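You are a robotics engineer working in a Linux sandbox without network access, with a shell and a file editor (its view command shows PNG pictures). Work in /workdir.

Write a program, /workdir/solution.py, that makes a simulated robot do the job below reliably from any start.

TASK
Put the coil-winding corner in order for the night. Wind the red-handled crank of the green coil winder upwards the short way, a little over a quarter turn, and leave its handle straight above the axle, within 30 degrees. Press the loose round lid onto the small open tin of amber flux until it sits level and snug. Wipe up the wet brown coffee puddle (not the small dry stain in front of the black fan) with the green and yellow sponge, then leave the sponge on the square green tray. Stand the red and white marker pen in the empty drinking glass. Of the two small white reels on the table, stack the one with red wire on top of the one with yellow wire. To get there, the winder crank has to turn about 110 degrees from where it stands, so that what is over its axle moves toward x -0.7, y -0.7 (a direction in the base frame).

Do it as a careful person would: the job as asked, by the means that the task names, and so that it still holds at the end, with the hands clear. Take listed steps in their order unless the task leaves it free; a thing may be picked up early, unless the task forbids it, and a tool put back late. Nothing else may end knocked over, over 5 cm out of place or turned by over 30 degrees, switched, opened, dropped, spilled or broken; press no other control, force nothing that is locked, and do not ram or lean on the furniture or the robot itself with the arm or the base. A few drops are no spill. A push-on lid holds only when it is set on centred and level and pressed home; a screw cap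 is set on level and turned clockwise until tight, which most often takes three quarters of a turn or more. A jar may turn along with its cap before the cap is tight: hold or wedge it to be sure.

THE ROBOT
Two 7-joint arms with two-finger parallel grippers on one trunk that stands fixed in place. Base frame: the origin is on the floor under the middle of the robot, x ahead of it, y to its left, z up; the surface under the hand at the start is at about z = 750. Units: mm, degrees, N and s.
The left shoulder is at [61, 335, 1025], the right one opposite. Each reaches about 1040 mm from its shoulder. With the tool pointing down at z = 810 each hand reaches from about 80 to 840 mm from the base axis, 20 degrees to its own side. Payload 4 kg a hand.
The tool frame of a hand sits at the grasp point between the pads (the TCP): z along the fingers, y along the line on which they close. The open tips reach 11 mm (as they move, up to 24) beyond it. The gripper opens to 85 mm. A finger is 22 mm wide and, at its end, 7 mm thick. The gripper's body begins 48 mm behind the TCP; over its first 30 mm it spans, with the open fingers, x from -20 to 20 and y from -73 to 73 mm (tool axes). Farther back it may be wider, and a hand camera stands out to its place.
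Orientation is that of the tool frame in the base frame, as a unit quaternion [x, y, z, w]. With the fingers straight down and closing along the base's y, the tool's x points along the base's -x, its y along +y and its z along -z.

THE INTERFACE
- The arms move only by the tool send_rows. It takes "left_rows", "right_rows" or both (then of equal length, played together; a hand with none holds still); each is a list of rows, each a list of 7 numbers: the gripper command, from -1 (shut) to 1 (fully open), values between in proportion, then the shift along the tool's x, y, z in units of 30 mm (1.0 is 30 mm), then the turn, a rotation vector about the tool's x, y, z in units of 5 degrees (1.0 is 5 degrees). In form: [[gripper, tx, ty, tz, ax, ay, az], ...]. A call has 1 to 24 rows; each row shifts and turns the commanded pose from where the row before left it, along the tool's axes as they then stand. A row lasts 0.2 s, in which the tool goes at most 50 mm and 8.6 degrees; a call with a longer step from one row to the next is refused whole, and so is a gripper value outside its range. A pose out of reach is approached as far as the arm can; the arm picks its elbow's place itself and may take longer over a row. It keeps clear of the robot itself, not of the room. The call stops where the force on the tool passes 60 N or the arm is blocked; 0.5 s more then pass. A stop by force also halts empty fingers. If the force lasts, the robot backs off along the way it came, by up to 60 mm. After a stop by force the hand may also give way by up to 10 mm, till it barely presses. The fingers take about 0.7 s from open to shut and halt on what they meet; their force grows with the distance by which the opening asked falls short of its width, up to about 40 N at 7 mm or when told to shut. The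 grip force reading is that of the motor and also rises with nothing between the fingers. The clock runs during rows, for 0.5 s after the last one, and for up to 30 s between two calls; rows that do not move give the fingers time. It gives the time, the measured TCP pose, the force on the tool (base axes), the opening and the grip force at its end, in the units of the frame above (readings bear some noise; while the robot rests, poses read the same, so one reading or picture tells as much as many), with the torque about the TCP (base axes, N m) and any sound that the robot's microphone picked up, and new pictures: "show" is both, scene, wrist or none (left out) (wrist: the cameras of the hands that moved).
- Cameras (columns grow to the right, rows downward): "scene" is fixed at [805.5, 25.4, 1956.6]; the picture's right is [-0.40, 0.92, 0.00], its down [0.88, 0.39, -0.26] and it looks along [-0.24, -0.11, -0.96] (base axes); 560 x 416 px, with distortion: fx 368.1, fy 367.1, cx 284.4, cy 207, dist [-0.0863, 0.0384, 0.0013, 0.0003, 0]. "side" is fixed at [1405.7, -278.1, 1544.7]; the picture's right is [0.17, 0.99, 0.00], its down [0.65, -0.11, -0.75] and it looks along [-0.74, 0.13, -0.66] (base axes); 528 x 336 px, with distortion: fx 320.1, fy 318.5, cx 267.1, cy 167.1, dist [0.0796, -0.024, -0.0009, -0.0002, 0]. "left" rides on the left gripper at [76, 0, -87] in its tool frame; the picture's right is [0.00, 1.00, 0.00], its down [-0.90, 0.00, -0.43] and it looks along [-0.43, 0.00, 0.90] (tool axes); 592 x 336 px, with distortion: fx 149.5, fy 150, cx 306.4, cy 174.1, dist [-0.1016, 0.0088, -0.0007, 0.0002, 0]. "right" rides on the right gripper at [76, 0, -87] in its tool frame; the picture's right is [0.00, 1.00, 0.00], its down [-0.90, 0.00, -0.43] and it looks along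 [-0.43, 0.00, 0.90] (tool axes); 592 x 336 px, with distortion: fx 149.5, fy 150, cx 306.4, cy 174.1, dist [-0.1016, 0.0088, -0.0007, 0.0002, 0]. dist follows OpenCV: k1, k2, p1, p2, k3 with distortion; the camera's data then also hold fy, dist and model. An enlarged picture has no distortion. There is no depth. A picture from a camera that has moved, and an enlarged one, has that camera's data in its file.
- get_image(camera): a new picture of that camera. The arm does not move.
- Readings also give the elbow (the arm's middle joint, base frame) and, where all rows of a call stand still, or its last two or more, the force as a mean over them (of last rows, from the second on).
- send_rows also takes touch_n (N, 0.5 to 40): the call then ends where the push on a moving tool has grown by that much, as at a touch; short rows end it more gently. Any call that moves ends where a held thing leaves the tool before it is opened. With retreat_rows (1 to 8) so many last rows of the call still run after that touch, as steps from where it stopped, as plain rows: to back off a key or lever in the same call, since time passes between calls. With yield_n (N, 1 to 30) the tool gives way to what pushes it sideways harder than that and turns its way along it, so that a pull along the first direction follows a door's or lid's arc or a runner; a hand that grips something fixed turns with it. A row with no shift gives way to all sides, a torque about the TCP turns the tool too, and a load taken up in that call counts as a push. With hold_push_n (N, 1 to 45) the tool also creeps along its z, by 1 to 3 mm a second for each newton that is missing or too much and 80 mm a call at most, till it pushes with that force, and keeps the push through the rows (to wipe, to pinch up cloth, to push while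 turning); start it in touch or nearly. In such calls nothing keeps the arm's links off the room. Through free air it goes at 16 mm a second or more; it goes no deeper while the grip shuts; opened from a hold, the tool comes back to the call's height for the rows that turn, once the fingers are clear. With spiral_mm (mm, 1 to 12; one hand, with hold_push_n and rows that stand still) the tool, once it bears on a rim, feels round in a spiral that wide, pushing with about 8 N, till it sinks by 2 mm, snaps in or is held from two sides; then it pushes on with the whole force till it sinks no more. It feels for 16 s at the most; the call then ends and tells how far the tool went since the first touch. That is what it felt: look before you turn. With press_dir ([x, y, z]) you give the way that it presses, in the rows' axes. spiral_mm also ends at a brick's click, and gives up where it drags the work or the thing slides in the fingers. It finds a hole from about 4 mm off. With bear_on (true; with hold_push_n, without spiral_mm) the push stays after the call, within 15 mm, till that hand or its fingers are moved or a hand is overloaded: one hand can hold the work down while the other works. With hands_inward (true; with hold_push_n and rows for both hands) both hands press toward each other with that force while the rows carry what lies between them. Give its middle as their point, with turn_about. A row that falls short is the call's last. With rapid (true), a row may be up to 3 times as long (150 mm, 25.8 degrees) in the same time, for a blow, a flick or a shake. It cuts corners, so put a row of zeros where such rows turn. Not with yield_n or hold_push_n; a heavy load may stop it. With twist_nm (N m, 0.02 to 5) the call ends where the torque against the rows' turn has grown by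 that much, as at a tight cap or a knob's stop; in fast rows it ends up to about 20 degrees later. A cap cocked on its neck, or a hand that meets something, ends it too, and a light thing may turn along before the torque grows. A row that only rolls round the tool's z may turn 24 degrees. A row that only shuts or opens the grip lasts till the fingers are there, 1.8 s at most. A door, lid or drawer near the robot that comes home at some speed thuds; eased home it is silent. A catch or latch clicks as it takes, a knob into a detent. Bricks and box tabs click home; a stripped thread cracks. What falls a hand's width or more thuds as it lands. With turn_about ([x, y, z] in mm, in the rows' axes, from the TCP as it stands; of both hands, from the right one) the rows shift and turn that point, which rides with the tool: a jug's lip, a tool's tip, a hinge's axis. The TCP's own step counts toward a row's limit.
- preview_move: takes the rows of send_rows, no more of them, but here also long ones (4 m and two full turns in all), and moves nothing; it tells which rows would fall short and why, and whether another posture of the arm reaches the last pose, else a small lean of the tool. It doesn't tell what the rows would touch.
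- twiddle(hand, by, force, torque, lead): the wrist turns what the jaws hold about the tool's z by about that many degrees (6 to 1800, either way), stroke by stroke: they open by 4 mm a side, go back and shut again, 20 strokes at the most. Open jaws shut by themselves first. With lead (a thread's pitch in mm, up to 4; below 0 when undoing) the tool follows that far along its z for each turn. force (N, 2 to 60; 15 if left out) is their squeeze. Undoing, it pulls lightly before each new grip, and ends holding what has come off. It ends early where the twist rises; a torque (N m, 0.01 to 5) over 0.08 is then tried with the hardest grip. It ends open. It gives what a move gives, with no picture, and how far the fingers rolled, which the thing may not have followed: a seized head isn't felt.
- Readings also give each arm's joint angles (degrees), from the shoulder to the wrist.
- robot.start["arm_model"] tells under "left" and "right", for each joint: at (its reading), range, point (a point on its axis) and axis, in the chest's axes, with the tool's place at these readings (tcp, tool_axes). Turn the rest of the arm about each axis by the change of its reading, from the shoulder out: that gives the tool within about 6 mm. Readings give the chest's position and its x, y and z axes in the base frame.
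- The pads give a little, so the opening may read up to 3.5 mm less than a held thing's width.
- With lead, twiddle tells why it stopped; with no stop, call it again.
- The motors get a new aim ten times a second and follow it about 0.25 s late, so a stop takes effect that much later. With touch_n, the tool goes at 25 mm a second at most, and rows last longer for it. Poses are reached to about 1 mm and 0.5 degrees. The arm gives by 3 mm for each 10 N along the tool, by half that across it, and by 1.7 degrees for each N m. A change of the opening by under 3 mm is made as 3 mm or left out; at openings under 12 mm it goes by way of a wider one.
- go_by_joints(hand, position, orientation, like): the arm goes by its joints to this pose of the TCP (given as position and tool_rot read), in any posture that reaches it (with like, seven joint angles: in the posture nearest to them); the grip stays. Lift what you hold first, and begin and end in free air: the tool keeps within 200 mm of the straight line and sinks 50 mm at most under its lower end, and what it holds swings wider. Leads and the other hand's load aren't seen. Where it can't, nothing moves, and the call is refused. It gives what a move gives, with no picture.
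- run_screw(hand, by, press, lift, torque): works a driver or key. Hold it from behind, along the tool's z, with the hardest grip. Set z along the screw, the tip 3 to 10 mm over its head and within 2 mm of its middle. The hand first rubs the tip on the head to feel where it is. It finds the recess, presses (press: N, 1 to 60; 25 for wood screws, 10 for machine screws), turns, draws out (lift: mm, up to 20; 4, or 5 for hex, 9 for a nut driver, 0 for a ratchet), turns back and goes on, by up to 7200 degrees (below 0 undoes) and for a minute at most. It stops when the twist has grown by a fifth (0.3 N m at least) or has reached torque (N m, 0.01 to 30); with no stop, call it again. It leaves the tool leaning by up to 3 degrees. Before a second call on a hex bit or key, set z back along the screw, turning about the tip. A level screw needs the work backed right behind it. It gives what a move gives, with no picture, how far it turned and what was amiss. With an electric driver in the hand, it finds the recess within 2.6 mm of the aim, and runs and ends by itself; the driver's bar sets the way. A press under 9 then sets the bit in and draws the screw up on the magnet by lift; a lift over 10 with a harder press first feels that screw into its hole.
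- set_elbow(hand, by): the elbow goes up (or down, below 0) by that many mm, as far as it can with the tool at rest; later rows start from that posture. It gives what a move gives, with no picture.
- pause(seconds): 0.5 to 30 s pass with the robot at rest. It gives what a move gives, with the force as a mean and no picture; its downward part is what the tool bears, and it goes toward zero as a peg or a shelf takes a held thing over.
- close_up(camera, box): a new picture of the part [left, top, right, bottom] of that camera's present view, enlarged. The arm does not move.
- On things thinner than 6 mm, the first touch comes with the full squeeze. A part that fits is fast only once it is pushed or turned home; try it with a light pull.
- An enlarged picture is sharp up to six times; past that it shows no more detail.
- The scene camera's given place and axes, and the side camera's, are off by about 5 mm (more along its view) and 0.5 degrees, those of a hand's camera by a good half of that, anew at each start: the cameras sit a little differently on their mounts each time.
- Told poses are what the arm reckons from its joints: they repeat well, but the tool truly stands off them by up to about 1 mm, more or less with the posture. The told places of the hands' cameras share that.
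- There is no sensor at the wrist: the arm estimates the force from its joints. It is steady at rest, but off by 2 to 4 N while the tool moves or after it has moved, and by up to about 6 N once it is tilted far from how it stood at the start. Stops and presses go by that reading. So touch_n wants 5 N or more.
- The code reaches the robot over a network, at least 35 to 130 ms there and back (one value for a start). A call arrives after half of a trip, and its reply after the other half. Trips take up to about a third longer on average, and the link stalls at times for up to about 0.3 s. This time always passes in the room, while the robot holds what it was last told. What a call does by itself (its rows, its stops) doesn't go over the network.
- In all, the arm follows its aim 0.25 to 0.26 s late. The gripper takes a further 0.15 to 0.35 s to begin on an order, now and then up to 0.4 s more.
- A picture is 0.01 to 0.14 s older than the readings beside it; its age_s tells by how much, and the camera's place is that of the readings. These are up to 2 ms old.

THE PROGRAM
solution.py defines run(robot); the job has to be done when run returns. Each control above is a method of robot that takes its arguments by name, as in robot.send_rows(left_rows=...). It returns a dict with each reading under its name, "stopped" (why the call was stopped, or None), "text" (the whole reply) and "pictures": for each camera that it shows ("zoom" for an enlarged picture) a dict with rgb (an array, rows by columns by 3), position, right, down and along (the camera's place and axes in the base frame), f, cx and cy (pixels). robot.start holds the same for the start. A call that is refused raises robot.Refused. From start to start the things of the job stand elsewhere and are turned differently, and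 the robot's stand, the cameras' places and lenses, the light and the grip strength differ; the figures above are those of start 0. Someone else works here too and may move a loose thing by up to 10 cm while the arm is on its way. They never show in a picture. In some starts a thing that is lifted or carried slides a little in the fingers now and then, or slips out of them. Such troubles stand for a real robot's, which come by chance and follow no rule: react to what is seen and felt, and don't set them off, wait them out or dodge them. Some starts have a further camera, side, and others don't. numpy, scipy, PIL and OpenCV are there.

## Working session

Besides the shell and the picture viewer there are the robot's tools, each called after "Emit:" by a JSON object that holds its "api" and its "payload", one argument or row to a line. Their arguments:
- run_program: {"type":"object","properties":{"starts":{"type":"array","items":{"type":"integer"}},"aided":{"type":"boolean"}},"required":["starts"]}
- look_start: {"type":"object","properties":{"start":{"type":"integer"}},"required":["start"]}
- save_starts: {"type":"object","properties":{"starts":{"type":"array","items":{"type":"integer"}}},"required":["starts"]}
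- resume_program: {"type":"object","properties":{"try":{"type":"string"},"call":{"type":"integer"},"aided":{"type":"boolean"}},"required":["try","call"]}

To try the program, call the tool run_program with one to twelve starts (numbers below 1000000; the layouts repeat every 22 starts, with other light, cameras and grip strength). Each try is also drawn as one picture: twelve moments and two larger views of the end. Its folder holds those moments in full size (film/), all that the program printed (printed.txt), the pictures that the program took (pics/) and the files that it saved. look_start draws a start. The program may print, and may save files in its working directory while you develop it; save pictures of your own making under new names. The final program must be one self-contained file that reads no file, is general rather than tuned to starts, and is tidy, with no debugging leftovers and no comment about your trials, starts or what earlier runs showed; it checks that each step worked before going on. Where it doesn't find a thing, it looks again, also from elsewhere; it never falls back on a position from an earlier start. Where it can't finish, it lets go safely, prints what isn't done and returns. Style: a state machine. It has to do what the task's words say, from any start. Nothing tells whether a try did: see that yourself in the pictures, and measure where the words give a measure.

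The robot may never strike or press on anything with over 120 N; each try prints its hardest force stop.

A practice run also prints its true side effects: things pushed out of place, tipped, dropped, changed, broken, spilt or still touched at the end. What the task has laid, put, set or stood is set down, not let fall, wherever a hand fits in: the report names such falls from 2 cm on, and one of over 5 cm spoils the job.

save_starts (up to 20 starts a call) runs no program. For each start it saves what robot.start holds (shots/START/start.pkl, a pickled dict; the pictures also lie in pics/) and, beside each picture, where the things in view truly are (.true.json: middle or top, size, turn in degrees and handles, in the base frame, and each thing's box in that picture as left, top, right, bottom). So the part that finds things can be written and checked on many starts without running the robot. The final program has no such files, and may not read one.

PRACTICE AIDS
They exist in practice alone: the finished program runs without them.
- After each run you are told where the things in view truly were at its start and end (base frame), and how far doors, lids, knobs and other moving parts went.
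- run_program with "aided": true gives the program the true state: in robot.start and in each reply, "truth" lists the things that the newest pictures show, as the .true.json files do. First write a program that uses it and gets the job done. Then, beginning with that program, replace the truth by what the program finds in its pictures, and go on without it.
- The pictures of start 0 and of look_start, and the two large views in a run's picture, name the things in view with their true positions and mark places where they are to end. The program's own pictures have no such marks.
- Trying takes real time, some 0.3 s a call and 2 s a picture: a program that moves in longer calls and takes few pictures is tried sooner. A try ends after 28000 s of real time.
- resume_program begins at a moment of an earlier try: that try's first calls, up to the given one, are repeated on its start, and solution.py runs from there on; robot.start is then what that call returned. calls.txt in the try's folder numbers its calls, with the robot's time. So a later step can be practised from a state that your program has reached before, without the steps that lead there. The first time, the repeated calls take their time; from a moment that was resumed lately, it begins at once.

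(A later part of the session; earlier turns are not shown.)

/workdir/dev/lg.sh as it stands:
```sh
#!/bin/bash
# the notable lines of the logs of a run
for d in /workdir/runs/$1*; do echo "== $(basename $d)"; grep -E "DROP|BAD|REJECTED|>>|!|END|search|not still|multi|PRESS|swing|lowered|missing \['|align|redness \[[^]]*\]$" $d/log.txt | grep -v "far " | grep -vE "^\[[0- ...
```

Emit:
{"api": "run_program", "payload": {
  "starts": [155,157,158,159,162,166,168,169,170,171,172,175],
  "aided": true
}}

```text
start 155: the program ran to its end; ended at 312 s after 228 calls; force stops 0; side effects: none; picture: runs/025_start155/film.png
truly, at the start (base frame, mm): winder crank middle [490.0, 297.0, 839.0], turned to 70.0 degrees (shut 0.0, open 360.0); flux tin middle [461.0, -63.0, 761.0], turned -138.0 degrees; sponge middle [533.0, 34.0, 766.0]; pin tray middle [652.0, -179.0, 760.0], turned -2.0 degrees; marker pen middle [844.0, -389.0, 759.0], turned -3.0 degrees; rinsing glass middle [769.0, -252.0, 796.0], turned 132.0 degrees; wire reel middle [485.0, 188.0, 768.0], turned 30.0 degrees; wire reel middle [422.0, 424.0, 768.0], turned -100.0 degrees; counter reset button middle [470.0, 301.0, 876.0], slid to -0.0 (shut 0.0, open 2.0); copper wire spool middle [602.0, 331.0, 812.0], turned to 0.0 degrees (shut 0.0, open 360.0); flux tin lid middle [502.0, -134.0, 754.0], turned -45.0 degrees; fan rotor middle [697.0, 146.0, 842.0], turned to 0.0 degrees (shut 0.0, open 360.0); fume fan middle [689.0, 138.0, 829.0], turned -45.0 degrees; fume fan cord middle [663.0, 348.0, 762.0]; alcohol dispenser middle [544.0, 502.0, 793.0], turned -45.0 degrees; fume fan switch middle [663.0, 112.0, 780.0], turned to 8.0 degrees (shut 8.0, open -8.0)
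truly, at the end (base frame, mm): winder crank middle [479.0, 286.0, 862.0], turned to 176.9 degrees (shut 0.0, open 360.0); flux tin middle [462.0, -64.0, 761.0], turned -139.0 degrees; sponge middle [650.0, -178.0, 768.0]; pin tray middle [652.0, -178.0, 760.0], turned -2.0 degrees; marker pen middle [766.0, -255.0, 829.0], turned 55.0 degrees; rinsing glass middle [769.0, -252.0, 796.0], turned 132.0 degrees; wire reel middle [423.0, 425.0, 804.0], turned -172.0 degrees; wire reel middle [422.0, 424.0, 768.0], turned -100.0 degrees; counter reset button middle [470.0, 301.0, 876.0], slid to -0.0 (shut 0.0, open 2.0); alcohol dispenser middle [544.0, 502.0, 793.0], turned -45.0 degrees; copper wire spool middle [602.0, 331.0, 812.0], turned to 25.1 degrees (shut 0.0, open 360.0); fume fan plug middle [685.0, 500.0, 795.0], turned -45.0 degrees; fume fan cord middle [663.0, 348.0, 762.0]
truly, parts that move: winder crank turns from 0 (shut) to 360 (open) degrees: 70 at the start, 70 to 176.9 on the way, 176.9 at the end; counter reset button slides from 0 (shut) to 2 (open) mm: -0 at the start, -0 to -0 on the way, -0 at the end; copper wire spool turns from 0 (shut) to 360 (open) degrees: 0 at the start, 0 to 25.1 on the way, 25.1 at the end; fan rotor turns from 0 (shut) to 360 (open) degrees: 0 at the start, 0 to 0 on the way, 0 at the end; fume fan switch turns from 8 (shut) to -8 (open) degrees: 8 at the start, 8 to 8 on the way, 8 at the end; soldering station heater switch turns from 8 (shut) to -8 (open) degrees: 8 at the start, 8 to 8 on the way, 8 at the end; heat dial turns from -120 (shut) to 120 (open) degrees: -60 at the start, -60 to -60 on the way, -60 at the end; volts dial turns from -120 (shut) to 120 (open) degrees: 0 at the start, 0 to 0 on the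 way, 0 at the end

start 157: the program ran to its end; ended at 346 s after 258 calls; force stops 0; side effects: none; picture: runs/025_start157/film.png
truly, at the start (base frame, mm): winder crank middle [525.0, 261.0, 839.0], turned to 70.0 degrees (shut 0.0, open 360.0); flux tin middle [511.0, -81.0, 761.0], turned -62.0 degrees; sponge middle [571.0, 18.0, 766.0]; pin tray middle [690.0, -193.0, 760.0], turned -131.0 degrees; marker pen middle [900.0, -547.0, 759.0], turned -12.0 degrees; rinsing glass middle [912.0, -372.0, 796.0], turned 172.0 degrees; wire reel middle [463.0, 79.0, 768.0], turned -17.0 degrees; wire reel middle [438.0, 334.0, 768.0], turned -20.0 degrees; counter reset button middle [505.0, 265.0, 876.0], slid to -0.0 (shut 0.0, open 2.0); flux tin lid middle [537.0, -169.0, 754.0], turned -45.0 degrees; copper wire spool middle [638.0, 296.0, 812.0], turned to 0.0 degrees (shut 0.0, open 360.0); fan rotor middle [733.0, 111.0, 842.0], turned to 0.0 degrees (shut 0.0, open 360.0)
truly, at the end (base frame, mm): winder crank middle [513.0, 249.0, 862.0], turned to 182.0 degrees (shut 0.0, open 360.0); flux tin middle [511.0, -81.0, 761.0], turned -62.0 degrees; sponge middle [689.0, -193.0, 768.0]; pin tray middle [689.0, -192.0, 760.0], turned -131.0 degrees; marker pen middle [908.0, -371.0, 829.0], turned 60.0 degrees; rinsing glass middle [912.0, -372.0, 796.0], turned 172.0 degrees; wire reel middle [437.0, 334.0, 804.0], turned -23.0 degrees; wire reel middle [438.0, 334.0, 768.0], turned -20.0 degrees; counter reset button middle [505.0, 265.0, 876.0], slid to -0.0 (shut 0.0, open 2.0); alcohol dispenser middle [580.0, 467.0, 793.0], turned -45.0 degrees; copper wire spool middle [638.0, 296.0, 812.0], turned to 25.9 degrees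 (shut 0.0, open 360.0); fume fan plug middle [720.0, 465.0, 795.0], turned -45.0 degrees
truly, parts that move: winder crank turns from 0 (shut) to 360 (open) degrees: 70 at the start, 69.9 to 182 on the way, 182 at the end; counter reset button slides from 0 (shut) to 2 (open) mm: -0 at the start, -0 to -0 on the way, -0 at the end; copper wire spool turns from 0 (shut) to 360 (open) degrees: 0 at the start, 0 to 25.9 on the way, 25.9 at the end; fan rotor turns from 0 (shut) to 360 (open) degrees: 0 at the start, 0 to 0 on the way, 0 at the end; fume fan switch turns from 8 (shut) to -8 (open) degrees: 8 at the start, 8 to 8 on the way, 8 at the end; soldering station heater switch turns from 8 (shut) to -8 (open) degrees: 8 at the start, 8 to 8 on the way, 8 at the end; heat dial turns from -120 (shut) to 120 (open) degrees: -60 at the start, -60 to -60 on the way, -60 at the end; volts dial turns from -120 (shut) to 120 (open) degrees: 0 at the start, 0 to 0 on the way, 0 at the end
TAKE_PEN: the pen is not between the fingers

start 158: the program ran to its end; ended at 298 s after 219 calls; force stops 0; side effects: none; picture: runs/025_start158/film.png
truly, at the start (base frame, mm): winder crank middle [490.0, 297.0, 839.0], turned to 70.0 degrees (shut 0.0, open 360.0); flux tin middle [645.0, -117.0, 761.0], turned -146.0 degrees; sponge middle [515.0, 68.0, 766.0]; pin tray middle [597.0, -216.0, 760.0], turned -132.0 degrees; marker pen middle [708.0, -220.0, 759.0], turned -136.0 degrees; rinsing glass middle [796.0, -292.0, 796.0], turned -92.0 degrees; wire reel middle [271.0, 23.0, 768.0], turned -125.0 degrees; wire reel middle [367.0, 124.0, 768.0], turned 66.0 degrees; counter reset button middle [470.0, 301.0, 876.0], slid to -0.0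 (shut 0.0, open 2.0); fan rotor middle [697.0, 146.0, 842.0], turned to 0.0 degrees (shut 0.0, open 360.0); copper wire spool middle [602.0, 331.0, 812.0], turned to 0.0 degrees (shut 0.0, open 360.0); fume fan switch middle [663.0, 112.0, 780.0], turned to 8.0 degrees (shut 8.0, open -8.0); fume fan middle [689.0, 138.0, 829.0], turned -45.0 degrees; flux tin lid middle [502.0, -134.0, 754.0], turned -45.0 degrees
truly, at the end (base frame, mm): winder crank middle [479.0, 285.0, 862.0], turned to 179.7 degrees (shut 0.0, open 360.0); flux tin middle [646.0, -117.0, 761.0], turned -146.0 degrees; sponge middle [597.0, -218.0, 768.0]; pin tray middle [596.0, -217.0, 760.0], turned -133.0 degrees; marker pen middle [794.0, -293.0, 829.0], turned 42.0 degrees; rinsing glass middle [796.0, -292.0, 796.0], turned -92.0 degrees; wire reel middle [368.0, 124.0, 804.0], turned -143.0 degrees; wire reel middle [367.0, 124.0, 768.0], turned 66.0 degrees; counter reset button middle [470.0, 301.0, 876.0], slid to -0.0 (shut 0.0, open 2.0); alcohol dispenser middle [544.0, 502.0, 793.0], turned -45.0 degrees; copper wire spool middle [602.0, 331.0, 812.0], turned to 26.7 degrees (shut 0.0, open 360.0); fume fan plug middle [685.0, 500.0, 795.0], turned -45.0 degrees; fume fan cord middle [663.0, 348.0, 762.0]
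truly, parts that move: winder crank turns from 0 (shut) to 360 (open) degrees: 70 at the start, 69.6 to 179.7 on the way, 179.7 at the end; counter reset button slides from 0 (shut) to 2 (open) mm: -0 at the start, -0 to -0 on the way, -0 at the end; fan rotor turns from 0 (shut) to 360 (open) degrees: 0 at the start, 0 to 0 on the way, 0 at the end; copper wire spool turns from 0 (shut) to 360 (open) degrees: 0 at the start, 0 to 26.7 on the way, 26.7 at the end; fume fan switch turns from 8 (shut) to -8 (open) degrees: 8 at the start, 8 to 8 on the way, 8 at the end; soldering station heater switch turns from 8 (shut) to -8 (open) degrees: 8 at the start, 8 to 8 on the way, 8 at the end; heat dial turns from -120 (shut) to 120 (open) degrees: -60 at the start, -60 to -60 on the way, -60 at the end; volts dial turns from -120 (shut) to 120 (open) degrees: 0 at the start, 0 to 0 on the way, 0 at the end

start 159: the program ran to its end; ended at 298 s after 235 calls; force stops 0; side effects: none; picture: runs/025_start159/film.png
truly, at the start (base frame, mm): winder crank middle [606.0, -187.0, 839.0], turned to 70.0 degrees (shut 0.0, open 360.0); flux tin middle [438.0, -500.0, 761.0], turned 41.0 degrees; sponge middle [490.0, -392.0, 766.0]; pin tray middle [385.0, -630.0, 760.0], turned -90.0 degrees; marker pen middle [334.0, -1024.0, 759.0], turned 149.0 degrees; rinsing glass middle [409.0, -844.0, 796.0], turned 114.0 degrees; wire reel middle [503.0, -224.0, 768.0], turned -24.0 degrees; wire reel middle [388.0, -162.0, 768.0], turned -12.0 degrees; flux tin lid middle [310.0, -500.0, 754.0], turned -90.0 degrees; counter reset button middle [595.0, -170.0, 876.0], slid to -0.0 (shut 0.0, open 2.0); soldering station heater switch middle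 [603.0, -588.0, 829.0], turned to 8.0 degrees (shut 8.0, open -8.0); heat dial middle [605.0, -642.0, 834.0], turned to -60.0 degrees (shut -120.0, open 120.0); soldering iron cord middle [511.0, -625.0, 757.0]; fan rotor middle [646.0, -440.0, 842.0], turned to 0.0 degrees (shut 0.0, open 360.0); fume fan switch middle [598.0, -440.0, 780.0], turned to 8.0 degrees (shut 8.0, open -8.0); fume fan middle [635.0, -440.0, 829.0], turned -90.0 degrees
truly, at the end (base frame, mm): winder crank middle [588.0, -187.0, 862.0], turned to 185.0 degrees (shut 0.0, open 360.0); flux tin middle [438.0, -500.0, 761.0], turned 41.0 degrees; sponge middle [385.0, -630.0, 768.0]; pin tray middle [385.0, -630.0, 760.0], turned -90.0 degrees; marker pen middle [407.0, -844.0, 829.0], turned -93.0 degrees; rinsing glass middle [409.0, -844.0, 796.0], turned 114.0 degrees; wire reel middle [388.0, -162.0, 804.0], turned -13.0 degrees; wire reel middle [388.0, -162.0, 768.0], turned -12.0 degrees; flux tin lid middle [438.0, -500.0, 771.0], turned -110.0 degrees; soldering station heater switch middle [603.0, -588.0, 829.0], turned to 8.0 degrees (shut 8.0, open -8.0); fan rotor middle [646.0, -440.0, 842.0], turned to 0.0 degrees (shut 0.0, open 360.0); heat dial middle [605.0, -642.0, 834.0], turned to -60.0 degrees (shut -120.0, open 120.0); fume fan switch middle [598.0, -440.0, 780.0], turned to 8.0 degrees (shut 8.0, open -8.0); soldering iron cord middle [511.0, -625.0, 757.0]; fume fan middle [635.0, -440.0, 829.0], turned -90.0 degrees; soldering station middle [634.0, -625.0, 787.0], turned -90.0 degrees
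truly, parts that move: winder crank turns from 0 (shut) to 360 (open) degrees: 70 at the start, 69.8 to 185 on the way, 185 at the end; counter reset button slides from 0 (shut) to 2 (open) mm: -0 at the start, -0 to -0 on the way, -0 at the end; soldering station heater switch turns from 8 (shut) to -8 (open) degrees: 8 at the start, 8 to 8 on the way, 8 at the end; heat dial turns from -120 (shut) to 120 (open) degrees: -60 at the start, -60 to -60 on the way, -60 at the end; fan rotor turns from 0 (shut) to 360 (open) degrees: 0 at the start, 0 to 0 on the way, 0 at the end; fume fan switch turns from 8 (shut) to -8 (open) degrees: 8 at the start, 8 to 8 on the way, 8 at the end; soldering station power switch turns from 8 (shut) to -8 (open) degrees: 8 at the start, 8 to 8 on the way, 8 at the end; copper wire spool turns from 0 (shut) to 360 (open) degrees: 0 at the start, 0 to 28.6 on the way, 28.6 at the end

start 162: the program ran to its end; ended at 326 s after 236 calls; force stops 0; side effects: none; picture: runs/025_start162/film.png
truly, at the start (base frame, mm): winder crank middle [561.0, 226.0, 839.0], turned to 70.0 degrees (shut 0.0, open 360.0); flux tin middle [488.0, -184.0, 761.0], turned 45.0 degrees; sponge middle [594.0, -45.0, 766.0]; pin tray middle [754.0, -230.0, 760.0], turned -134.0 degrees; marker pen middle [776.0, -409.0, 759.0], turned 120.0 degrees; rinsing glass middle [644.0, -323.0, 796.0], turned 102.0 degrees; wire reel middle [625.0, 180.0, 768.0], turned 12.0 degrees; wire reel middle [319.0, 2.0, 768.0], turned -150.0 degrees; counter reset button middle [541.0, 230.0, 876.0], slid to -0.0 (shut 0.0, open 2.0); copper wire spool middle [673.0, 260.0, 812.0], turned to 0.0 degrees (shut 0.0, open 360.0); flux tin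 lid middle [573.0, -205.0, 754.0], turned -45.0 degrees; fan rotor middle [768.0, 75.0, 842.0], turned to 0.0 degrees (shut 0.0, open 360.0)
truly, at the end (base frame, mm): winder crank middle [549.0, 214.0, 862.0], turned to 181.9 degrees (shut 0.0, open 360.0); flux tin middle [490.0, -184.0, 761.0], turned 44.0 degrees; sponge middle [752.0, -231.0, 768.0]; pin tray middle [753.0, -231.0, 760.0], turned -134.0 degrees; marker pen middle [644.0, -321.0, 829.0], turned 81.0 degrees; rinsing glass middle [644.0, -323.0, 796.0], turned 102.0 degrees; wire reel middle [319.0, 1.0, 804.0], turned 2.0 degrees; wire reel middle [319.0, 2.0, 768.0], turned -150.0 degrees; alcohol dispenser middle [615.0, 431.0, 793.0], turned -45.0 degrees; counter reset button middle [541.0, 230.0, 876.0], slid to -0.0 (shut 0.0, open 2.0)
truly, parts that move: winder crank turns from 0 (shut) to 360 (open) degrees: 70 at the start, 69.9 to 181.9 on the way, 181.9 at the end; counter reset button slides from 0 (shut) to 2 (open) mm: -0 at the start, -0 to -0 on the way, -0 at the end; copper wire spool turns from 0 (shut) to 360 (open) degrees: 0 at the start, 0 to 26.4 on the way, 26.4 at the end; fan rotor turns from 0 (shut) to 360 (open) degrees: 0 at the start, 0 to 0 on the way, 0 at the end; fume fan switch turns from 8 (shut) to -8 (open) degrees: 8 at the start, 8 to 8 on the way, 8 at the end; soldering station heater switch turns from 8 (shut) to -8 (open) degrees: 8 at the start, 8 to 8 on the way, 8 at the end; heat dial turns from -120 (shut) to 120 (open) degrees: -60 at the start, -60 to -60 on the way, -60 at the end; volts dial turns from -120 (shut) to 120 (open) degrees: 0 at the start, 0 to 0 on the way, 0 at the end
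STACK_REEL: the red reel slipped out of the fingers

start 166: the program ran to its end; ended at 306 s after 221 calls; force stops 0; side effects: none; picture: runs/025_start166/film.png
truly, at the start (base frame, mm): winder crank middle [606.0, 363.0, 839.0], turned to 70.0 degrees (shut 0.0, open 360.0); flux tin middle [411.0, 78.0, 761.0], turned -92.0 degrees; sponge middle [456.0, 184.0, 766.0]; pin tray middle [314.0, -104.0, 760.0], turned 94.0 degrees; marker pen middle [384.0, -403.0, 759.0], turned -17.0 degrees; rinsing glass middle [404.0, -275.0, 796.0], turned -14.0 degrees; wire reel middle [617.0, 311.0, 768.0], turned 162.0 degrees; wire reel middle [303.0, 373.0, 768.0], turned -139.0 degrees; counter reset button middle [595.0, 380.0, 876.0], slid to -0.0 (shut 0.0, open 2.0); soldering station heater switch middle [603.0, -38.0, 829.0], turned to 8.0 degrees (shut 8.0, open -8.0); heat dial middle [605.0, -92.0, 834.0], turned to -60.0 degrees (shut -120.0, open 120.0); flux tin lid middle [310.0, 50.0, 754.0], turned -90.0 degrees; soldering station power switch middle [576.0, -42.0, 786.0], turned to 8.0 degrees (shut 8.0, open -8.0); soldering iron cord middle [511.0, -75.0, 757.0]; copper wire spool middle [710.0, 308.0, 812.0], turned to 0.0 degrees (shut 0.0, open 360.0); fan rotor middle [646.0, 110.0, 842.0], turned to 0.0 degrees (shut 0.0, open 360.0)
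truly, at the end (base frame, mm): winder crank middle [589.0, 363.0, 862.0], turned to 183.5 degrees (shut 0.0, open 360.0); flux tin middle [411.0, 79.0, 761.0], turned -93.0 degrees; sponge middle [315.0, -105.0, 768.0]; pin tray middle [314.0, -104.0, 760.0], turned 94.0 degrees; marker pen middle [404.0, -276.0, 829.0], turned -91.0 degrees; rinsing glass middle [404.0, -275.0, 796.0], turned -14.0 degrees; wire reel middle [304.0, 373.0, 804.0], turned -115.0 degrees; wire reel middle [303.0, 373.0, 768.0], turned -139.0 degrees; counter reset button middle [595.0, 380.0, 876.0], slid to -0.0 (shut 0.0, open 2.0); arm switch middle [535.0, -578.0, 800.0], turned to 8.0 degrees (shut 8.0, open -8.0); auto switch middle [535.0, -612.0, 800.0], turned to 8.0 degrees (shut 8.0, open -8.0); volts dial middle [556.0, -394.0, 805.0], turned to 0.0 degrees (shut -120.0, open 120.0); driver power plug middle [603.0, -576.0, 817.0], turned -90.0 degrees; power lead middle [570.0, -512.0, 788.0]; power lead middle [568.0, -501.0, 786.0]; fire button middle [535.0, -647.0, 797.0], slid to -0.0 (shut 0.0, open 2.0)
truly, parts that move: winder crank turns from 0 (shut) to 360 (open) degrees: 70 at the start, 69.9 to 183.5 on the way, 183.5 at the end; counter reset button slides from 0 (shut) to 2 (open) mm: -0 at the start, -0 to -0 on the way, -0 at the end; soldering station heater switch turns from 8 (shut) to -8 (open) degrees: 8 at the start, 8 to 8 on the way, 8 at the end; heat dial turns from -120 (shut) to 120 (open) degrees: -60 at the start, -60 to -60 on the way, -60 at the end; soldering station power switch turns from 8 (shut) to -8 (open) degrees: 8 at the start, 8 to 8 on the way, 8 at the end; copper wire spool turns from 0 (shut) to 360 (open) degrees: 0 at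 the start, 0 to 27.5 on the way, 27.5 at the end; fan rotor turns from 0 (shut) to 360 (open) degrees: 0 at the start, 0 to 0 on the way, 0 at the end; arm switch turns from 8 (shut) to -8 (open) degrees: 8 at the start, 8 to 8 on the way, 8 at the end

start 168: the program ran to its end; ended at 309 s after 221 calls; force stops 0; side effects: none; picture: runs/025_start168/film.png
truly, at the start (base frame, mm): winder crank middle [561.0, 297.0, 839.0], turned to 70.0 degrees (shut 0.0, open 360.0); flux tin middle [633.0, -32.0, 761.0], turned -133.0 degrees; sponge middle [587.0, 50.0, 766.0]; pin tray middle [715.0, -181.0, 760.0], turned -48.0 degrees; marker pen middle [882.0, -396.0, 759.0], turned 178.0 degrees; rinsing glass middle [915.0, -280.0, 796.0], turned 134.0 degrees; wire reel middle [663.0, 87.0, 768.0], turned -31.0 degrees; wire reel middle [498.0, 433.0, 768.0], turned -69.0 degrees; counter reset button middle [541.0, 301.0, 876.0], slid to -0.0 (shut 0.0, open 2.0); copper wire spool middle [673.0, 331.0, 812.0], turned to 0.0 degrees (shut 0.0, open 360.0)
truly, at the end (base frame, mm): winder crank middle [549.0, 285.0, 862.0], turned to 180.9 degrees (shut 0.0, open 360.0); flux tin middle [633.0, -32.0, 761.0], turned -132.0 degrees; sponge middle [713.0, -182.0, 768.0]; pin tray middle [714.0, -181.0, 760.0], turned -49.0 degrees; marker pen middle [917.0, -281.0, 829.0], turned 48.0 degrees; rinsing glass middle [915.0, -280.0, 796.0], turned 134.0 degrees; wire reel middle [498.0, 433.0, 804.0], turned 7.0 degrees; wire reel middle [498.0, 433.0, 768.0], turned -69.0 degrees; counter reset button middle [541.0, 301.0, 876.0], slid to -0.0 (shut 0.0, open 2.0); alcohol dispenser middle [615.0, 502.0, 793.0], turned -45.0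 degrees; copper wire spool middle [673.0, 331.0, 812.0], turned to 26.3 degrees (shut 0.0, open 360.0); fume fan plug middle [756.0, 500.0, 795.0], turned -45.0 degrees
truly, parts that move: winder crank turns from 0 (shut) to 360 (open) degrees: 70 at the start, 69.8 to 180.9 on the way, 180.9 at the end; counter reset button slides from 0 (shut) to 2 (open) mm: -0 at the start, -0 to -0 on the way, -0 at the end; copper wire spool turns from 0 (shut) to 360 (open) degrees: 0 at the start, 0 to 26.3 on the way, 26.3 at the end; fan rotor turns from 0 (shut) to 360 (open) degrees: 0 at the start, 0 to 0 on the way, 0 at the end; fume fan switch turns from 8 (shut) to -8 (open) degrees: 8 at the start, 8 to 8 on the way, 8 at the end; soldering station heater switch turns from 8 (shut) to -8 (open) degrees: 8 at the start, 8 to 8 on the way, 8 at the end; heat dial turns from -120 (shut) to 120 (open) degrees: -60 at the start, -60 to -60 on the way, -60 at the end; volts dial turns from -120 (shut) to 120 (open) degrees: 0 at the start, 0 to 0 on the way, 0 at the end

start 169: the program ran to its end; ended at 309 s after 225 calls; force stops 0; side effects: none; picture: runs/025_start169/film.png
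truly, at the start (base frame, mm): winder crank middle [556.0, -187.0, 839.0], turned to 70.0 degrees (shut 0.0, open 360.0); flux tin middle [447.0, -476.0, 761.0], turned 8.0 degrees; sponge middle [405.0, -362.0, 766.0]; pin tray middle [325.0, -638.0, 760.0], turned 174.0 degrees; marker pen middle [369.0, -796.0, 759.0], turned 78.0 degrees; rinsing glass middle [336.0, -942.0, 796.0], turned 96.0 degrees; wire reel middle [250.0, -414.0, 768.0], turned 173.0 degrees; wire reel middle [631.0, -79.0, 768.0], turned 150.0 degrees; counter reset button middle [545.0, -170.0, 876.0], slid to -0.0 (shut 0.0, open 2.0); fan rotor middle [596.0, -440.0, 842.0], turned to 0.0 degrees (shut 0.0, open 360.0); soldering station heater switch middle [553.0, -588.0, 829.0], turned to 8.0 degrees (shut 8.0, open -8.0); alcohol dispenser middle [740.0, -80.0, 793.0], turned -90.0 degrees; fume fan middle [585.0, -440.0, 829.0], turned -90.0 degrees; fume fan switch middle [548.0, -440.0, 780.0], turned to 8.0 degrees (shut 8.0, open -8.0); heat dial middle [555.0, -642.0, 834.0], turned to -60.0 degrees (shut -120.0, open 120.0); copper wire spool middle [660.0, -242.0, 812.0], turned to 0.0 degrees (shut 0.0, open 360.0)
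truly, at the end (base frame, mm): winder crank middle [539.0, -187.0, 862.0], turned to 184.5 degrees (shut 0.0, open 360.0); flux tin middle [447.0, -476.0, 761.0], turned 8.0 degrees; sponge middle [326.0, -638.0, 768.0]; pin tray middle [326.0, -638.0, 760.0], turned 174.0 degrees; marker pen middle [336.0, -941.0, 829.0], turned 4.0 degrees; rinsing glass middle [336.0, -942.0, 796.0], turned 96.0 degrees; wire reel middle [630.0, -77.0, 804.0], turned -66.0 degrees; wire reel middle [631.0, -79.0, 768.0], turned 150.0 degrees; soldering station heater switch middle [553.0, -588.0, 829.0], turned to 8.0 degrees (shut 8.0, open -8.0); fan rotor middle [596.0, -440.0, 842.0], turned to 0.0 degrees (shut 0.0, open 360.0); heat dial middle [555.0, -642.0, 834.0], turned to -60.0 degrees (shut -120.0, open 120.0); flux tin lid middle [447.0, -476.0, 771.0], turned 23.0 degrees; soldering station power switch middle [526.0, -592.0, 786.0], turned to 8.0 degrees (shut 8.0, open -8.0); fume fan switch middle [548.0, -440.0, 780.0], turned to 8.0 degrees (shut 8.0, open -8.0); fume fan middle [585.0, -440.0, 829.0], turned -90.0 degrees; soldering iron cord middle [461.0, -625.0, 757.0]
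truly, parts that move: winder crank turns from 0 (shut) to 360 (open) degrees: 70 at the start, 69.9 to 184.5 on the way, 184.5 at the end; counter reset button slides from 0 (shut) to 2 (open) mm: -0 at the start, -0 to -0 on the way, -0 at the end; fan rotor turns from 0 (shut) to 360 (open) degrees: 0 at the start, 0 to 0 on the way, 0 at the end; soldering station heater switch turns from 8 (shut) to -8 (open) degrees: 8 at the start, 8 to 8 on the way, 8 at the end; fume fan switch turns from 8 (shut) to -8 (open) degrees: 8 at the start, 8 to 8 on the way, 8 at the end; heat dial turns from -120 (shut) to 120 (open) degrees: -60 at the start, -60 to -60 on the way, -60 at the end; copper wire spool turns from 0 (shut) to 360 (open) degrees: 0 at the start, 0 to 28.3 on the way, 28.3 at the end; soldering station power switch turns from 8 (shut) to -8 (open) degrees: 8 at the start, 8 to 8 on the way, 8 at the end

start 170: the program ran to its end; ended at 305 s after 218 calls; force stops 0; side effects: none; picture: runs/025_start170/film.png
truly, at the start (base frame, mm): winder crank middle [806.0, 163.0, 839.0], turned to 70.0 degrees (shut 0.0, open 360.0); flux tin middle [649.0, -134.0, 761.0], turned 94.0 degrees; sponge middle [656.0, -19.0, 766.0]; pin tray middle [559.0, -284.0, 760.0], turned -115.0 degrees; marker pen middle [576.0, -566.0, 759.0], turned 46.0 degrees; rinsing glass middle [529.0, -418.0, 796.0], turned -25.0 degrees; wire reel middle [828.0, 90.0, 768.0], turned 121.0 degrees; wire reel middle [847.0, 337.0, 768.0], turned -173.0 degrees; flux tin lid middle [510.0, -150.0, 754.0], turned -90.0 degrees; counter reset button middle [795.0, 180.0, 876.0], slid to -0.0 (shut 0.0, open 2.0)
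truly, at the end (base frame, mm): winder crank middle [792.0, 163.0, 862.0], turned to 172.6 degrees (shut 0.0, open 360.0); flux tin middle [649.0, -134.0, 761.0], turned 94.0 degrees; sponge middle [557.0, -285.0, 768.0]; pin tray middle [558.0, -285.0, 760.0], turned -115.0 degrees; marker pen middle [530.0, -416.0, 829.0], turned -93.0 degrees; rinsing glass middle [529.0, -418.0, 796.0], turned -25.0 degrees; wire reel middle [847.0, 337.0, 804.0], turned 32.0 degrees; wire reel middle [847.0, 337.0, 768.0], turned -173.0 degrees
truly, parts that move: winder crank turns from 0 (shut) to 360 (open) degrees: 70 at the start, 69.7 to 175.5 on the way, 172.6 at the end; counter reset button slides from 0 (shut) to 2 (open) mm: -0 at the start, -0 to -0 on the way, -0 at the end; copper wire spool turns from 0 (shut) to 360 (open) degrees: 0 at the start, 0 to 25.3 on the way, 25.3 at the end; fan rotor turns from 0 (shut) to 360 (open) degrees: 0 at the start, 0 to 0 on the way, 0 at the end; fume fan switch turns from 8 (shut) to -8 (open) degrees: 8 at the start, 8 to 8 on the way, 8 at the end; soldering station heater switch turns from 8 (shut) to -8 (open) degrees: 8 at the start, 8 to 8 on the way, 8 at the end; heat dial turns from -120 (shut) to 120 (open) degrees: -60 at the start, -60 to -60 on the way, -60 at the end; volts dial turns from -120 (shut) to 120 (open) degrees: 0 at the start, 0 to 0 on the way, 0 at the end

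start 171: the program ran to its end; ended at 311 s after 214 calls; force stops 0; side effects: none; picture: runs/025_start171/film.png
truly, at the start (base frame, mm): winder crank middle [525.0, 261.0, 839.0], turned to 70.0 degrees (shut 0.0, open 360.0); flux tin middle [636.0, -126.0, 761.0], turned 106.0 degrees; sponge middle [552.0, 14.0, 766.0]; pin tray middle [662.0, -268.0, 760.0], turned 46.0 degrees; marker pen middle [799.0, -451.0, 759.0], turned -94.0 degrees; rinsing glass middle [893.0, -341.0, 796.0], turned 10.0 degrees; wire reel middle [285.0, 15.0, 768.0], turned -168.0 degrees; wire reel middle [428.0, 332.0, 768.0], turned -177.0 degrees; counter reset button middle [505.0, 265.0, 876.0], slid to -0.0 (shut 0.0, open 2.0); flux tin lid middle [537.0, -169.0, 754.0], turned -45.0 degrees; copper wire spool middle [638.0, 296.0, 812.0], turned to 0.0 degrees (shut 0.0, open 360.0)
truly, at the end (base frame, mm): winder crank middle [514.0, 250.0, 862.0], turned to 179.0 degrees (shut 0.0, open 360.0); flux tin middle [636.0, -128.0, 761.0], turned 106.0 degrees; sponge middle [663.0, -271.0, 768.0]; pin tray middle [661.0, -269.0, 760.0], turned 46.0 degrees; marker pen middle [891.0, -341.0, 829.0], turned 42.0 degrees; rinsing glass middle [893.0, -341.0, 796.0], turned 10.0 degrees; wire reel middle [428.0, 331.0, 804.0], turned -92.0 degrees; wire reel middle [428.0, 332.0, 768.0], turned -177.0 degrees; counter reset button middle [505.0, 265.0, 876.0], slid to -0.0 (shut 0.0, open 2.0); alcohol dispenser middle [580.0, 467.0, 793.0], turned -45.0 degrees; copper wire spool middle [638.0, 296.0, 812.0], turned to 25.9 degrees (shut 0.0, open 360.0); fume fan plug middle [720.0, 465.0, 795.0], turned -45.0 degrees
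truly, parts that move: winder crank turns from 0 (shut) to 360 (open) degrees: 70 at the start, 69.9 to 179 on the way, 179 at the end; counter reset button slides from 0 (shut) to 2 (open) mm: -0 at the start, -0 to -0 on the way, -0 at the end; copper wire spool turns from 0 (shut) to 360 (open) degrees: 0 at the start, 0 to 25.9 on the way, 25.9 at the end; fan rotor turns from 0 (shut) to 360 (open) degrees: 0 at the start, 0 to 0 on the way, 0 at the end; fume fan switch turns from 8 (shut) to -8 (open) degrees: 8 at the start, 8 to 8 on the way, 8 at the end; soldering station heater switch turns from 8 (shut) to -8 (open) degrees: 8 at the start, 8 to 8 on the way, 8 at the end; heat dial turns from -120 (shut) to 120 (open) degrees: -60 at the start, -60 to -60 on the way, -60 at the end; volts dial turns from -120 (shut) to 120 (open) degrees: 0 at the start, 0 to 0 on the way, 0 at the end

start 172: the program ran to its end; ended at 289 s after 209 calls; force stops 0; side effects: none; picture: runs/025_start172/film.png
truly, at the start (base frame, mm): winder crank middle [525.0, 261.0, 839.0], turned to 70.0 degrees (shut 0.0, open 360.0); flux tin middle [470.0, -120.0, 761.0], turned -91.0 degrees; sponge middle [564.0, 36.0, 766.0]; pin tray middle [671.0, -254.0, 760.0], turned 156.0 degrees; marker pen middle [771.0, -434.0, 759.0], turned 133.0 degrees; rinsing glass middle [844.0, -334.0, 796.0], turned 105.0 degrees; wire reel middle [619.0, 200.0, 768.0], turned -153.0 degrees; wire reel middle [404.0, 302.0, 768.0], turned -91.0 degrees; counter reset button middle [505.0, 265.0, 876.0], slid to -0.0 (shut 0.0, open 2.0); copper wire spool middle [638.0, 296.0, 812.0], turned to 0.0 degrees (shut 0.0, open 360.0); flux tin lid middle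 [537.0, -169.0, 754.0], turned -45.0 degrees; fan rotor middle [733.0, 111.0, 842.0], turned to 0.0 degrees (shut 0.0, open 360.0); fume fan middle [725.0, 103.0, 829.0], turned -45.0 degrees; fume fan switch middle [698.0, 76.0, 780.0], turned to 8.0 degrees (shut 8.0, open -8.0)
truly, at the end (base frame, mm): winder crank middle [514.0, 250.0, 862.0], turned to 181.0 degrees (shut 0.0, open 360.0); flux tin middle [470.0, -120.0, 761.0], turned -91.0 degrees; sponge middle [671.0, -255.0, 768.0]; pin tray middle [670.0, -254.0, 760.0], turned 156.0 degrees; marker pen middle [843.0, -333.0, 829.0], turned 51.0 degrees; rinsing glass middle [844.0, -334.0, 796.0], turned 105.0 degrees; wire reel middle [403.0, 302.0, 804.0], turned 118.0 degrees; wire reel middle [404.0, 302.0, 768.0], turned -91.0 degrees; counter reset button middle [505.0, 265.0, 876.0], slid to -0.0 (shut 0.0, open 2.0); alcohol dispenser middle [580.0, 467.0, 793.0], turned -45.0 degrees; copper wire spool middle [638.0, 296.0, 812.0], turned to 25.9 degrees (shut 0.0, open 360.0); fume fan plug middle [720.0, 465.0, 795.0], turned -45.0 degrees
truly, parts that move: winder crank turns from 0 (shut) to 360 (open) degrees: 70 at the start, 70 to 181 on the way, 181 at the end; counter reset button slides from 0 (shut) to 2 (open) mm: -0 at the start, -0 to -0 on the way, -0 at the end; copper wire spool turns from 0 (shut) to 360 (open) degrees: 0 at the start, 0 to 25.9 on the way, 25.9 at the end; fan rotor turns from 0 (shut) to 360 (open) degrees: 0 at the start, 0 to 0 on the way, 0 at the end; fume fan switch turns from 8 (shut) to -8 (open) degrees: 8 at the start, 8 to 8 on the way, 8 at the end; soldering station heater switch turns from 8 (shut) to -8 (open) degrees: 8 at the start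, 8 to 8 on the way, 8 at the end; heat dial turns from -120 (shut) to 120 (open) degrees: -60 at the start, -60 to -60 on the way, -60 at the end; supply power switch turns from 8 (shut) to -8 (open) degrees: 8 at the start, 8 to 8 on the way, 8 at the end

start 175: the program ran to its end; ended at 331 s after 227 calls; force stops 0; side effects: none; picture: runs/025_start175/film.png
truly, at the start (base frame, mm): winder crank middle [525.0, 261.0, 839.0], turned to 70.0 degrees (shut 0.0, open 360.0); flux tin middle [516.0, -72.0, 761.0], turned -60.0 degrees; sponge middle [568.0, 21.0, 766.0]; pin tray middle [694.0, -238.0, 760.0], turned 106.0 degrees; marker pen middle [696.0, -394.0, 759.0], turned -47.0 degrees; rinsing glass middle [907.0, -403.0, 796.0], turned 102.0 degrees; wire reel middle [568.0, 203.0, 768.0], turned -97.0 degrees; wire reel middle [385.0, 340.0, 768.0], turned -68.0 degrees; counter reset button middle [505.0, 265.0, 876.0], slid to -0.0 (shut 0.0, open 2.0); flux tin lid middle [537.0, -169.0, 754.0], turned -45.0 degrees; copper wire spool middle [638.0, 296.0, 812.0], turned to 0.0 degrees (shut 0.0, open 360.0); fan rotor middle [733.0, 111.0, 842.0], turned to 0.0 degrees (shut 0.0, open 360.0)
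truly, at the end (base frame, mm): winder crank middle [513.0, 249.0, 862.0], turned to 183.9 degrees (shut 0.0, open 360.0); flux tin middle [517.0, -72.0, 761.0], turned -60.0 degrees; sponge middle [693.0, -239.0, 768.0]; pin tray middle [693.0, -238.0, 760.0], turned 106.0 degrees; marker pen middle [910.0, -404.0, 829.0], turned -38.0 degrees; rinsing glass middle [907.0, -403.0, 796.0], turned 102.0 degrees; wire reel middle [386.0, 341.0, 804.0], turned 77.0 degrees; wire reel middle [385.0, 340.0, 768.0], turned -68.0 degrees; counter reset button middle [505.0, 265.0, 876.0], slid to -0.0 (shut 0.0, open 2.0); alcohol dispenser middle [580.0, 467.0, 793.0], turned -45.0 degrees; copper wire spool middle [638.0, 296.0, 812.0], turned to 27.5 degrees (shut 0.0, open 360.0); fume fan plug middle [720.0, 465.0, 795.0], turned -45.0 degrees
truly, parts that move: winder crank turns from 0 (shut) to 360 (open) degrees: 70 at the start, 69.9 to 183.9 on the way, 183.9 at the end; counter reset button slides from 0 (shut) to 2 (open) mm: -0 at the start, -0 to -0 on the way, -0 at the end; copper wire spool turns from 0 (shut) to 360 (open) degrees: 0 at the start, 0 to 27.5 on the way, 27.5 at the end; fan rotor turns from 0 (shut) to 360 (open) degrees: 0 at the start, 0 to 0 on the way, 0 at the end; fume fan switch turns from 8 (shut) to -8 (open) degrees: 8 at the start, 8 to 8 on the way, 8 at the end; heat dial turns from -120 (shut) to 120 (open) degrees: -60 at the start, -60 to -60 on the way, -60 at the end; soldering station heater switch turns from 8 (shut) to -8 (open) degrees: 8 at the start, 8 to 8 on the way, 8 at the end; soldering station power switch turns from 8 (shut) to -8 (open) degrees: 8 at the start, 8 to 8 on the way, 8 at the end
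```

```bash
cd /workdir/dev; ./lg.sh 025; ls ../runs/025_start157 | head -50; grep -n -B12 -A12 "not between" ../runs/025_start157/log.txt
```

```text
== 025_start155
align 4 [2.6, -1.5, 7.2] 0.15| search yellow reel scene False 16|[7] survey missing ['yellow reel'] doubts [] wet 1078 redness [0.12, 0.0]| search yellow reel left [422.0, 421.0, 750.0] 18| lowered lid -4.9 snap| lowered sponge -4.6 snap| lowered pen 0.1 snap| redness [0.33, -0.36]| lowered red reel -0.4 snap|END t=311 real=786 cpu=76 []|
== 025_start157
align 7 [-1.9, 1.1, -6.6] 0.29| lowered lid -5.1 snap| lowered sponge -4.5 snap| >> TAKE_PEN: the pen is not between the fingers| not still there: pen w0.11 o0.03 c0.27 s1.00| search pen scene [951.0, -494.0, 750.0] 44| lowered pen -0.3 snap| redness [0.22, -0.3]| lowered red reel -0.1 snap|END t=346 real=786 cpu=76 []|
== 025_start158
align 1 [-0.8, -1.0, -0.6] 0.28| lowered lid -4.3 | PRESS| lowered sponge -4.9 snap| lowered pen 2.9 snap| redness [-0.33, 0.37]| lowered red reel -1.3 snap|END t=298 real=695 cpu=77 []|
== 025_start159
align 7 [0.2, 0.8, 0.2] 0.27| 13 check lid s w0.41 o0.12 c1.00 s1.00 e[334.1, -449.4, 0.5] REJECTED [644.0, -950.0, 750.0]| 14 check lid s w0.42 o0.13 c1.00 s1.00 e[300.9, -450.3, 0.5] REJECTED [611.0, -950.0, 750.0]| 15 check lid s w0.41 o0.12 c1.00 s1.00 e[333.8, -496.9, 0.5] REJECTED [644.0, -1000.0, 750.0]| search lid scene False 16|[7] survey missing ['lid'] doubts [] wet 1062 redness [0.09, -0.15]| 21 check lid r w0.44 o0.16 c0.99 s1.00 REJECTED [789.0, -67.0, 750.0]| 22 check lid r w0.43 o0.22 c0.84 s0.98 REJECTED [865.0, -148.0, 750.0]| 23 check lid r w0.42 o0.17 c0.93 s0.94 REJECTED [822.0, -45.0, 750.0]| search lid right False 24| search lid right [308.0, -501.0, 750.0] 26| lowered lid -5.1 snap| lowered sponge -4.9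 snap| 47 look pen r w-0.01 o-0.01 c0.00 s0.93 e[-46.5, -39.1, 1.0] tilt48 BAD| search pen right [388.0, -968.0, 750.0] 49| lowered pen -0.3 snap| redness [0.32, -0.38]| lowered red reel -0.4 snap|END t=297 real=702 cpu=79 []|
== 025_start162
align 3 [0.9, -0.3, 9.8] 0.42| lowered lid -7.8 snap| lowered sponge -3.7 snap| lowered pen 1.3 snap| redness [-0.3, 0.25]| ! 257.6 [] stopped in row 14 (right hand): the held thing left the tool; the commanded pose is now th| >> STACK_REEL: the red reel slipped out of the fingers| search red reel scene [454.0, -13.0, 750.0] 49| redness [0.91, -0.52]| lowered red reel -1.0 snap|END t=325 real=753 cpu=89 []|
== 025_start166
align 8 [3.0, -2.8, 3.7] 0.88| lowered lid -5.6 snap| lowered sponge -5.2 snap| lowered pen 1.8 snap| redness [-0.34, 0.17]| lowered red reel -0.8 snap|END t=305 real=772 cpu=69 []|
== 025_start168
align 2 [-1.9, 1.7, -3.3] 0.86| lowered lid -5.0 snap| lowered sponge -4.2 snap| lowered pen -0.1 snap| redness [0.23, -0.37]| lowered red reel -0.6 snap|END t=308 real=769 cpu=77 []|
== 025_start169
align 7 [1.5, -5.2, 11.7] 0.47| lowered lid -6.0 snap| lowered sponge -4.8 snap| lowered pen 0.0 snap| redness [0.33, -0.4]| lowered red reel -0.8 snap|END t=308 real=767 cpu=67 []|
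== 025_start170
align 4 [-2.3, 1.1, -11.4] 0.7| lowered lid -4.4 | lowered sponge -4.6 snap| lowered pen -0.5 snap| redness [0.23, -0.31]| lowered red reel 0.6 snap|END t=304 real=708 cpu=66 []|
== 025_start171
align 5 [-1.2, -0.2, -1.2] 0.3| lowered lid -5.0 | lowered sponge -4.7 snap| lowered pen -1.4 snap| redness [-0.21, 0.4]| lowered red reel 0.0 snap|END t=310 real=766 cpu=83 []|
== 025_start172
align 5 [-1.5, -0.5, 1.9] 0.46| lowered lid -5.1 snap| lowered sponge -4.1 snap| lowered pen 0.9 snap| redness [0.18, -0.25]| lowered red reel -0.7 snap|END t=288 real=690 cpu=67 []|
== 025_start175
align 7 [-3.5, 4.0, -1.0] 0.32| search yellow reel scene False 17|[7] survey missing ['yellow reel'] doubts [] wet 1062 redness [-0.15, 0.0]| search yellow reel left False 18| search yellow reel right False 19| search yellow reel right [567.0, 203.0, 750.0] 21| lowered lid -5.8 snap| lowered sponge -4.8 snap| lowered pen 1.7 snap| redness [-0.38, 0.23]| lowered red reel -0.1 snap|END t=331 real=797 cpu=81 []|
calls.txt
film
film.png
first.pkl
log.txt
pics
printed.txt
solution.py
y001_winder.pkl
y002_tray.pkl
y003_sponge.pkl
y004_tin.pkl
y005_lid.pkl
y006_pen.pkl
y007_glass.pkl
y008_yellowreel.pkl
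y009_winder.pkl
y010_tray.pkl
y011_sponge.pkl
y012_tin.pkl
y013_lid.pkl
y014_pen.pkl
y015_glass.pkl
y016_redreel.pkl
y017_yellowreel.pkl
y018_winder.pkl
y019_winder.pkl
y020_winder.pkl
y021_winder.pkl
y022_lid.pkl
y023_lid.pkl
y024_lid_held.pkl
y025_tin.pkl
y026_lid_held.pkl
y027_tin.pkl
y028_lid.pkl
y029_sponge.pkl
y030_sponge.pkl
y031_sponge_held.pkl
y032_wet.pkl
y033_sponge_held.pkl
y034_sponge_held.pkl
y035_wet.pkl
y036_wet.pkl
y037_tray.pkl
y038_sponge_held.pkl
y039_tray.pkl
y040_sponge.pkl
y041_pen.pkl
y042_pen.pkl
54-[175] TAKE_SPONGE
55-  wet right 0 36
56-[176] FETCH_SPONGE
57-  37 look tray r w0.86 o0.80 c1.00 s1.00 e[0.7, -1.4, 0.0] 
58-  38 held sponge w0.87 o0.81 c0.98 s1.00  by [0.4, -0.3, -0.1] 0deg e[1.8, -0.0, 2.1]
59-  39 look tray r w0.90 o0.88 c0.95 s0.48 e[0.7, -1.5, 0.0] 
60-  lowered sponge -4.5  snap
61-  40 look sponge r w0.86 o0.79 c1.00 s0.77 e[0.8, -1.1, -0.4] 
62-[195] TAKE_PEN
63-  41 look pen r w0.81 o0.75 c0.93 s1.00 e[-1.0, 0.6, 0.0] 
64-  42 look pen r w0.83 o0.76 c0.95 s1.00 e[-0.9, 0.1, -0.0] 
65-  grip pen right p-30 r-0 cost0.2 gap33
66:  >> TAKE_PEN: the pen is not between the fingers
67-  not still there: pen w0.11 o0.03 c0.27 s1.00
68-  43 check pen s w0.83 o0.76 c0.96 s1.00 e[0.1, -0.4, -1.0] tilt108 
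69-  search pen scene [951.0, -494.0, 750.0] 44
70-  wet scene 0 
71-[216] survey missing [] doubts [] wet 0 redness [0.0, -0.09]
72-[216] TAKE_PEN
73-  45 look pen r w0.85 o0.80 c0.95 s1.00 e[0.0, -1.2, -1.0] tilt108 
74-  46 look pen r w0.85 o0.79 c0.97 s1.00 e[-0.2, -1.2, -1.0] tilt108 
75-  grip pen right p-30 r-0 cost0.5 gap17
76-  47 held pen w0.89 o0.83 c0.99 s0.72  by [-0.9, 0.7, -1.1] -0deg e[-2.2, 1.8, -0.1] tilt107
77-  48 look glass r w0.78 o0.78 c0.78 s1.00 e[-0.2, -1.7, 0.0] 
78-  49 held pen w0.84 o0.83 c0.87 s0.72  by [2.1, -0.3, 0.8] -3deg e[-0.3, -0.3, 1.2] tilt90
```

```bash
cd /workdir/runs; for s in 170 171 158; do echo == $s; grep -A8 "lowered lid" 025_start$s/log.txt; done; sed -n 80,140p ../dev/hooks.py
```

```text
== 170
  lowered lid -4.4 
   ! 117.8 ['heard: snap'] 
  26 look lid r w0.93 o0.90 c1.00 s1.00 e[-0.3, -0.7, 0.0] 
[122] TAKE_SPONGE
  27 look sponge r w0.77 o0.66 c1.00 s1.00 e[0.9, 0.0, 0.0] 
  28 look sponge r w0.81 o0.71 c1.00 s1.00 e[0.7, 0.6, 0.0] 
  grip sponge right p0 r0 cost0.1 gap22
  29 held sponge w0.89 o0.84 c0.99 s1.00  by [-0.4, 0.8, 3.2] -3deg e[1.3, 1.4, 1.3]
  wet right 1062 30
== 171
  lowered lid -5.0 
   ! 113.6 ['heard: snap'] 
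  25 look lid r w0.83 o0.74 c1.00 s0.93 e[-0.8, -1.8, -1.3] 
[118] TAKE_SPONGE
  26 look sponge r w0.79 o0.68 c1.00 s1.00 e[-0.9, 0.3, 0.0] 
  27 look sponge r w0.81 o0.71 c1.00 s1.00 e[-1.6, 0.4, 0.0] 
  grip sponge right p-0 r0 cost0.3 gap39
  28 held sponge w0.89 o0.84 c1.00 s1.00  by [0.3, 0.3, 2.5] -3deg e[0.5, -0.5, 2.0]
  wet right 1022 29
== 158
  lowered lid -4.3 
  23 look lid r w0.89 o0.86 c0.96 s1.00 e[-0.8, -1.0, -0.1] 
  PRESS
   ! 126.3 ['heard: snap'] 
  24 look lid r w0.89 o0.85 c0.97 s1.00 e[-0.2, -0.3, -0.3] 
[131] TAKE_SPONGE
  25 look sponge r w0.79 o0.68 c1.00 s1.00 e[-0.9, -0.0, -0.0] 
  26 look sponge r w0.78 o0.67 c1.00 s1.00 e[-1.1, 0.4, 0.0] 
  grip sponge right p-0 r0 cost0.2 gap41
    if first: pickle.dump(dict(heights=b.clutter.heights.astype(np.uint8), poses={n: tuple(p) for n, p in b.poses.items()}, wet=b.wet), open('first.pkl', 'wb'))
    return r
_fit = fit
def fit(*a, **k):
    _S.fit = _fit(*a, **k); _S.fits = getattr(_S, 'fits', [])[-9:] + [_S.fit]; return _S.fit
@_wrap(Eyes, 'look_in_hand')
def _(old, self, hand):
    was = hand.load; _S.fits = []; old(self, hand); n = was.name; d = chained(hand.load.pose, inverted(was.pose))
    k = _dump(n.replace(' ', '') + '_held', _S.view, name=n, start=tuple(was.pose), cam=hand.side)
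    log(f'  {k} held {n} {_m(_S.fits[0])}', f'multi {max(m.worth for m in _S.fits[1:]):.2f}' if _S.fits[1:] else '', 'by', _r(middle_of(n, hand.load.pose) - middle_of(n, was.pose)),
        f'{Rotation.from_matrix(d.R).as_rotvec(degrees=True)[1]:.0f}deg', _err(n, chained(hand.pose, hand.load.pose), hand.pose.R))
@_wrap(Eyes, 'note_wet_places')
def _(old, self, camera, *a):
    old(self, camera, *a); log('  wet', camera.name, len(self.bench.wet), _dump('wet', _S.view, cam=camera.name, wet=self.bench.wet) if not a else '')
@_wrap(Eyes, 'tell_reels_apart')
def _(old, self):
    log('  redness', _r(list(self.redness.values()), 2)); return old(self)
@_wrap(Hand, 'change_posture')
def _(old, self, *a):
    t = self.link.readings['t']; old(self, *a); log(f'  swing {self.side} {self.link.readings["t"] - t:.0f}s', self.load and 'LOADED' or '')
@_wrap(Hand, 'rise')
def _(old, self, *a):
    log(f'  swing-rise {self.side}', self.load and 'LOADED' or ''); old(self, *a)
@_wrap(Job, 'choose')
def _(old, self):
    r = old(self); log(f'[{self.link.readings["t"]:.0f}] {r.name}'); return r
@_wrap(Job, 'lower')
def _(old, self, visit, *a, **k):
    old(self, visit, *a, **k); log('  lowered', visit.load.name, round(self.hand.pose.p[2] - visit.goal.p[2], 1), self.link.heard)
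@_wrap(Job, 'press_lid')
def _(old, self):
    log('  PRESS'); return old(self)
@_wrap(Job, 'approach')
def _(old, self, name, *a):
    v = old(self, name, *a); R = v.goal.R
    log(f'  grip {name} {v.hand.side} p{-np.degrees(np.arcsin(R[2, 0])):.0f} r{np.degrees(np.arcsin(R[2, 1])):.0f} cost{v.cost:.1f} gap{self.bench.room(name).hand_gap(v.goal, KINDS[name].opening):.0f}'); return v
```

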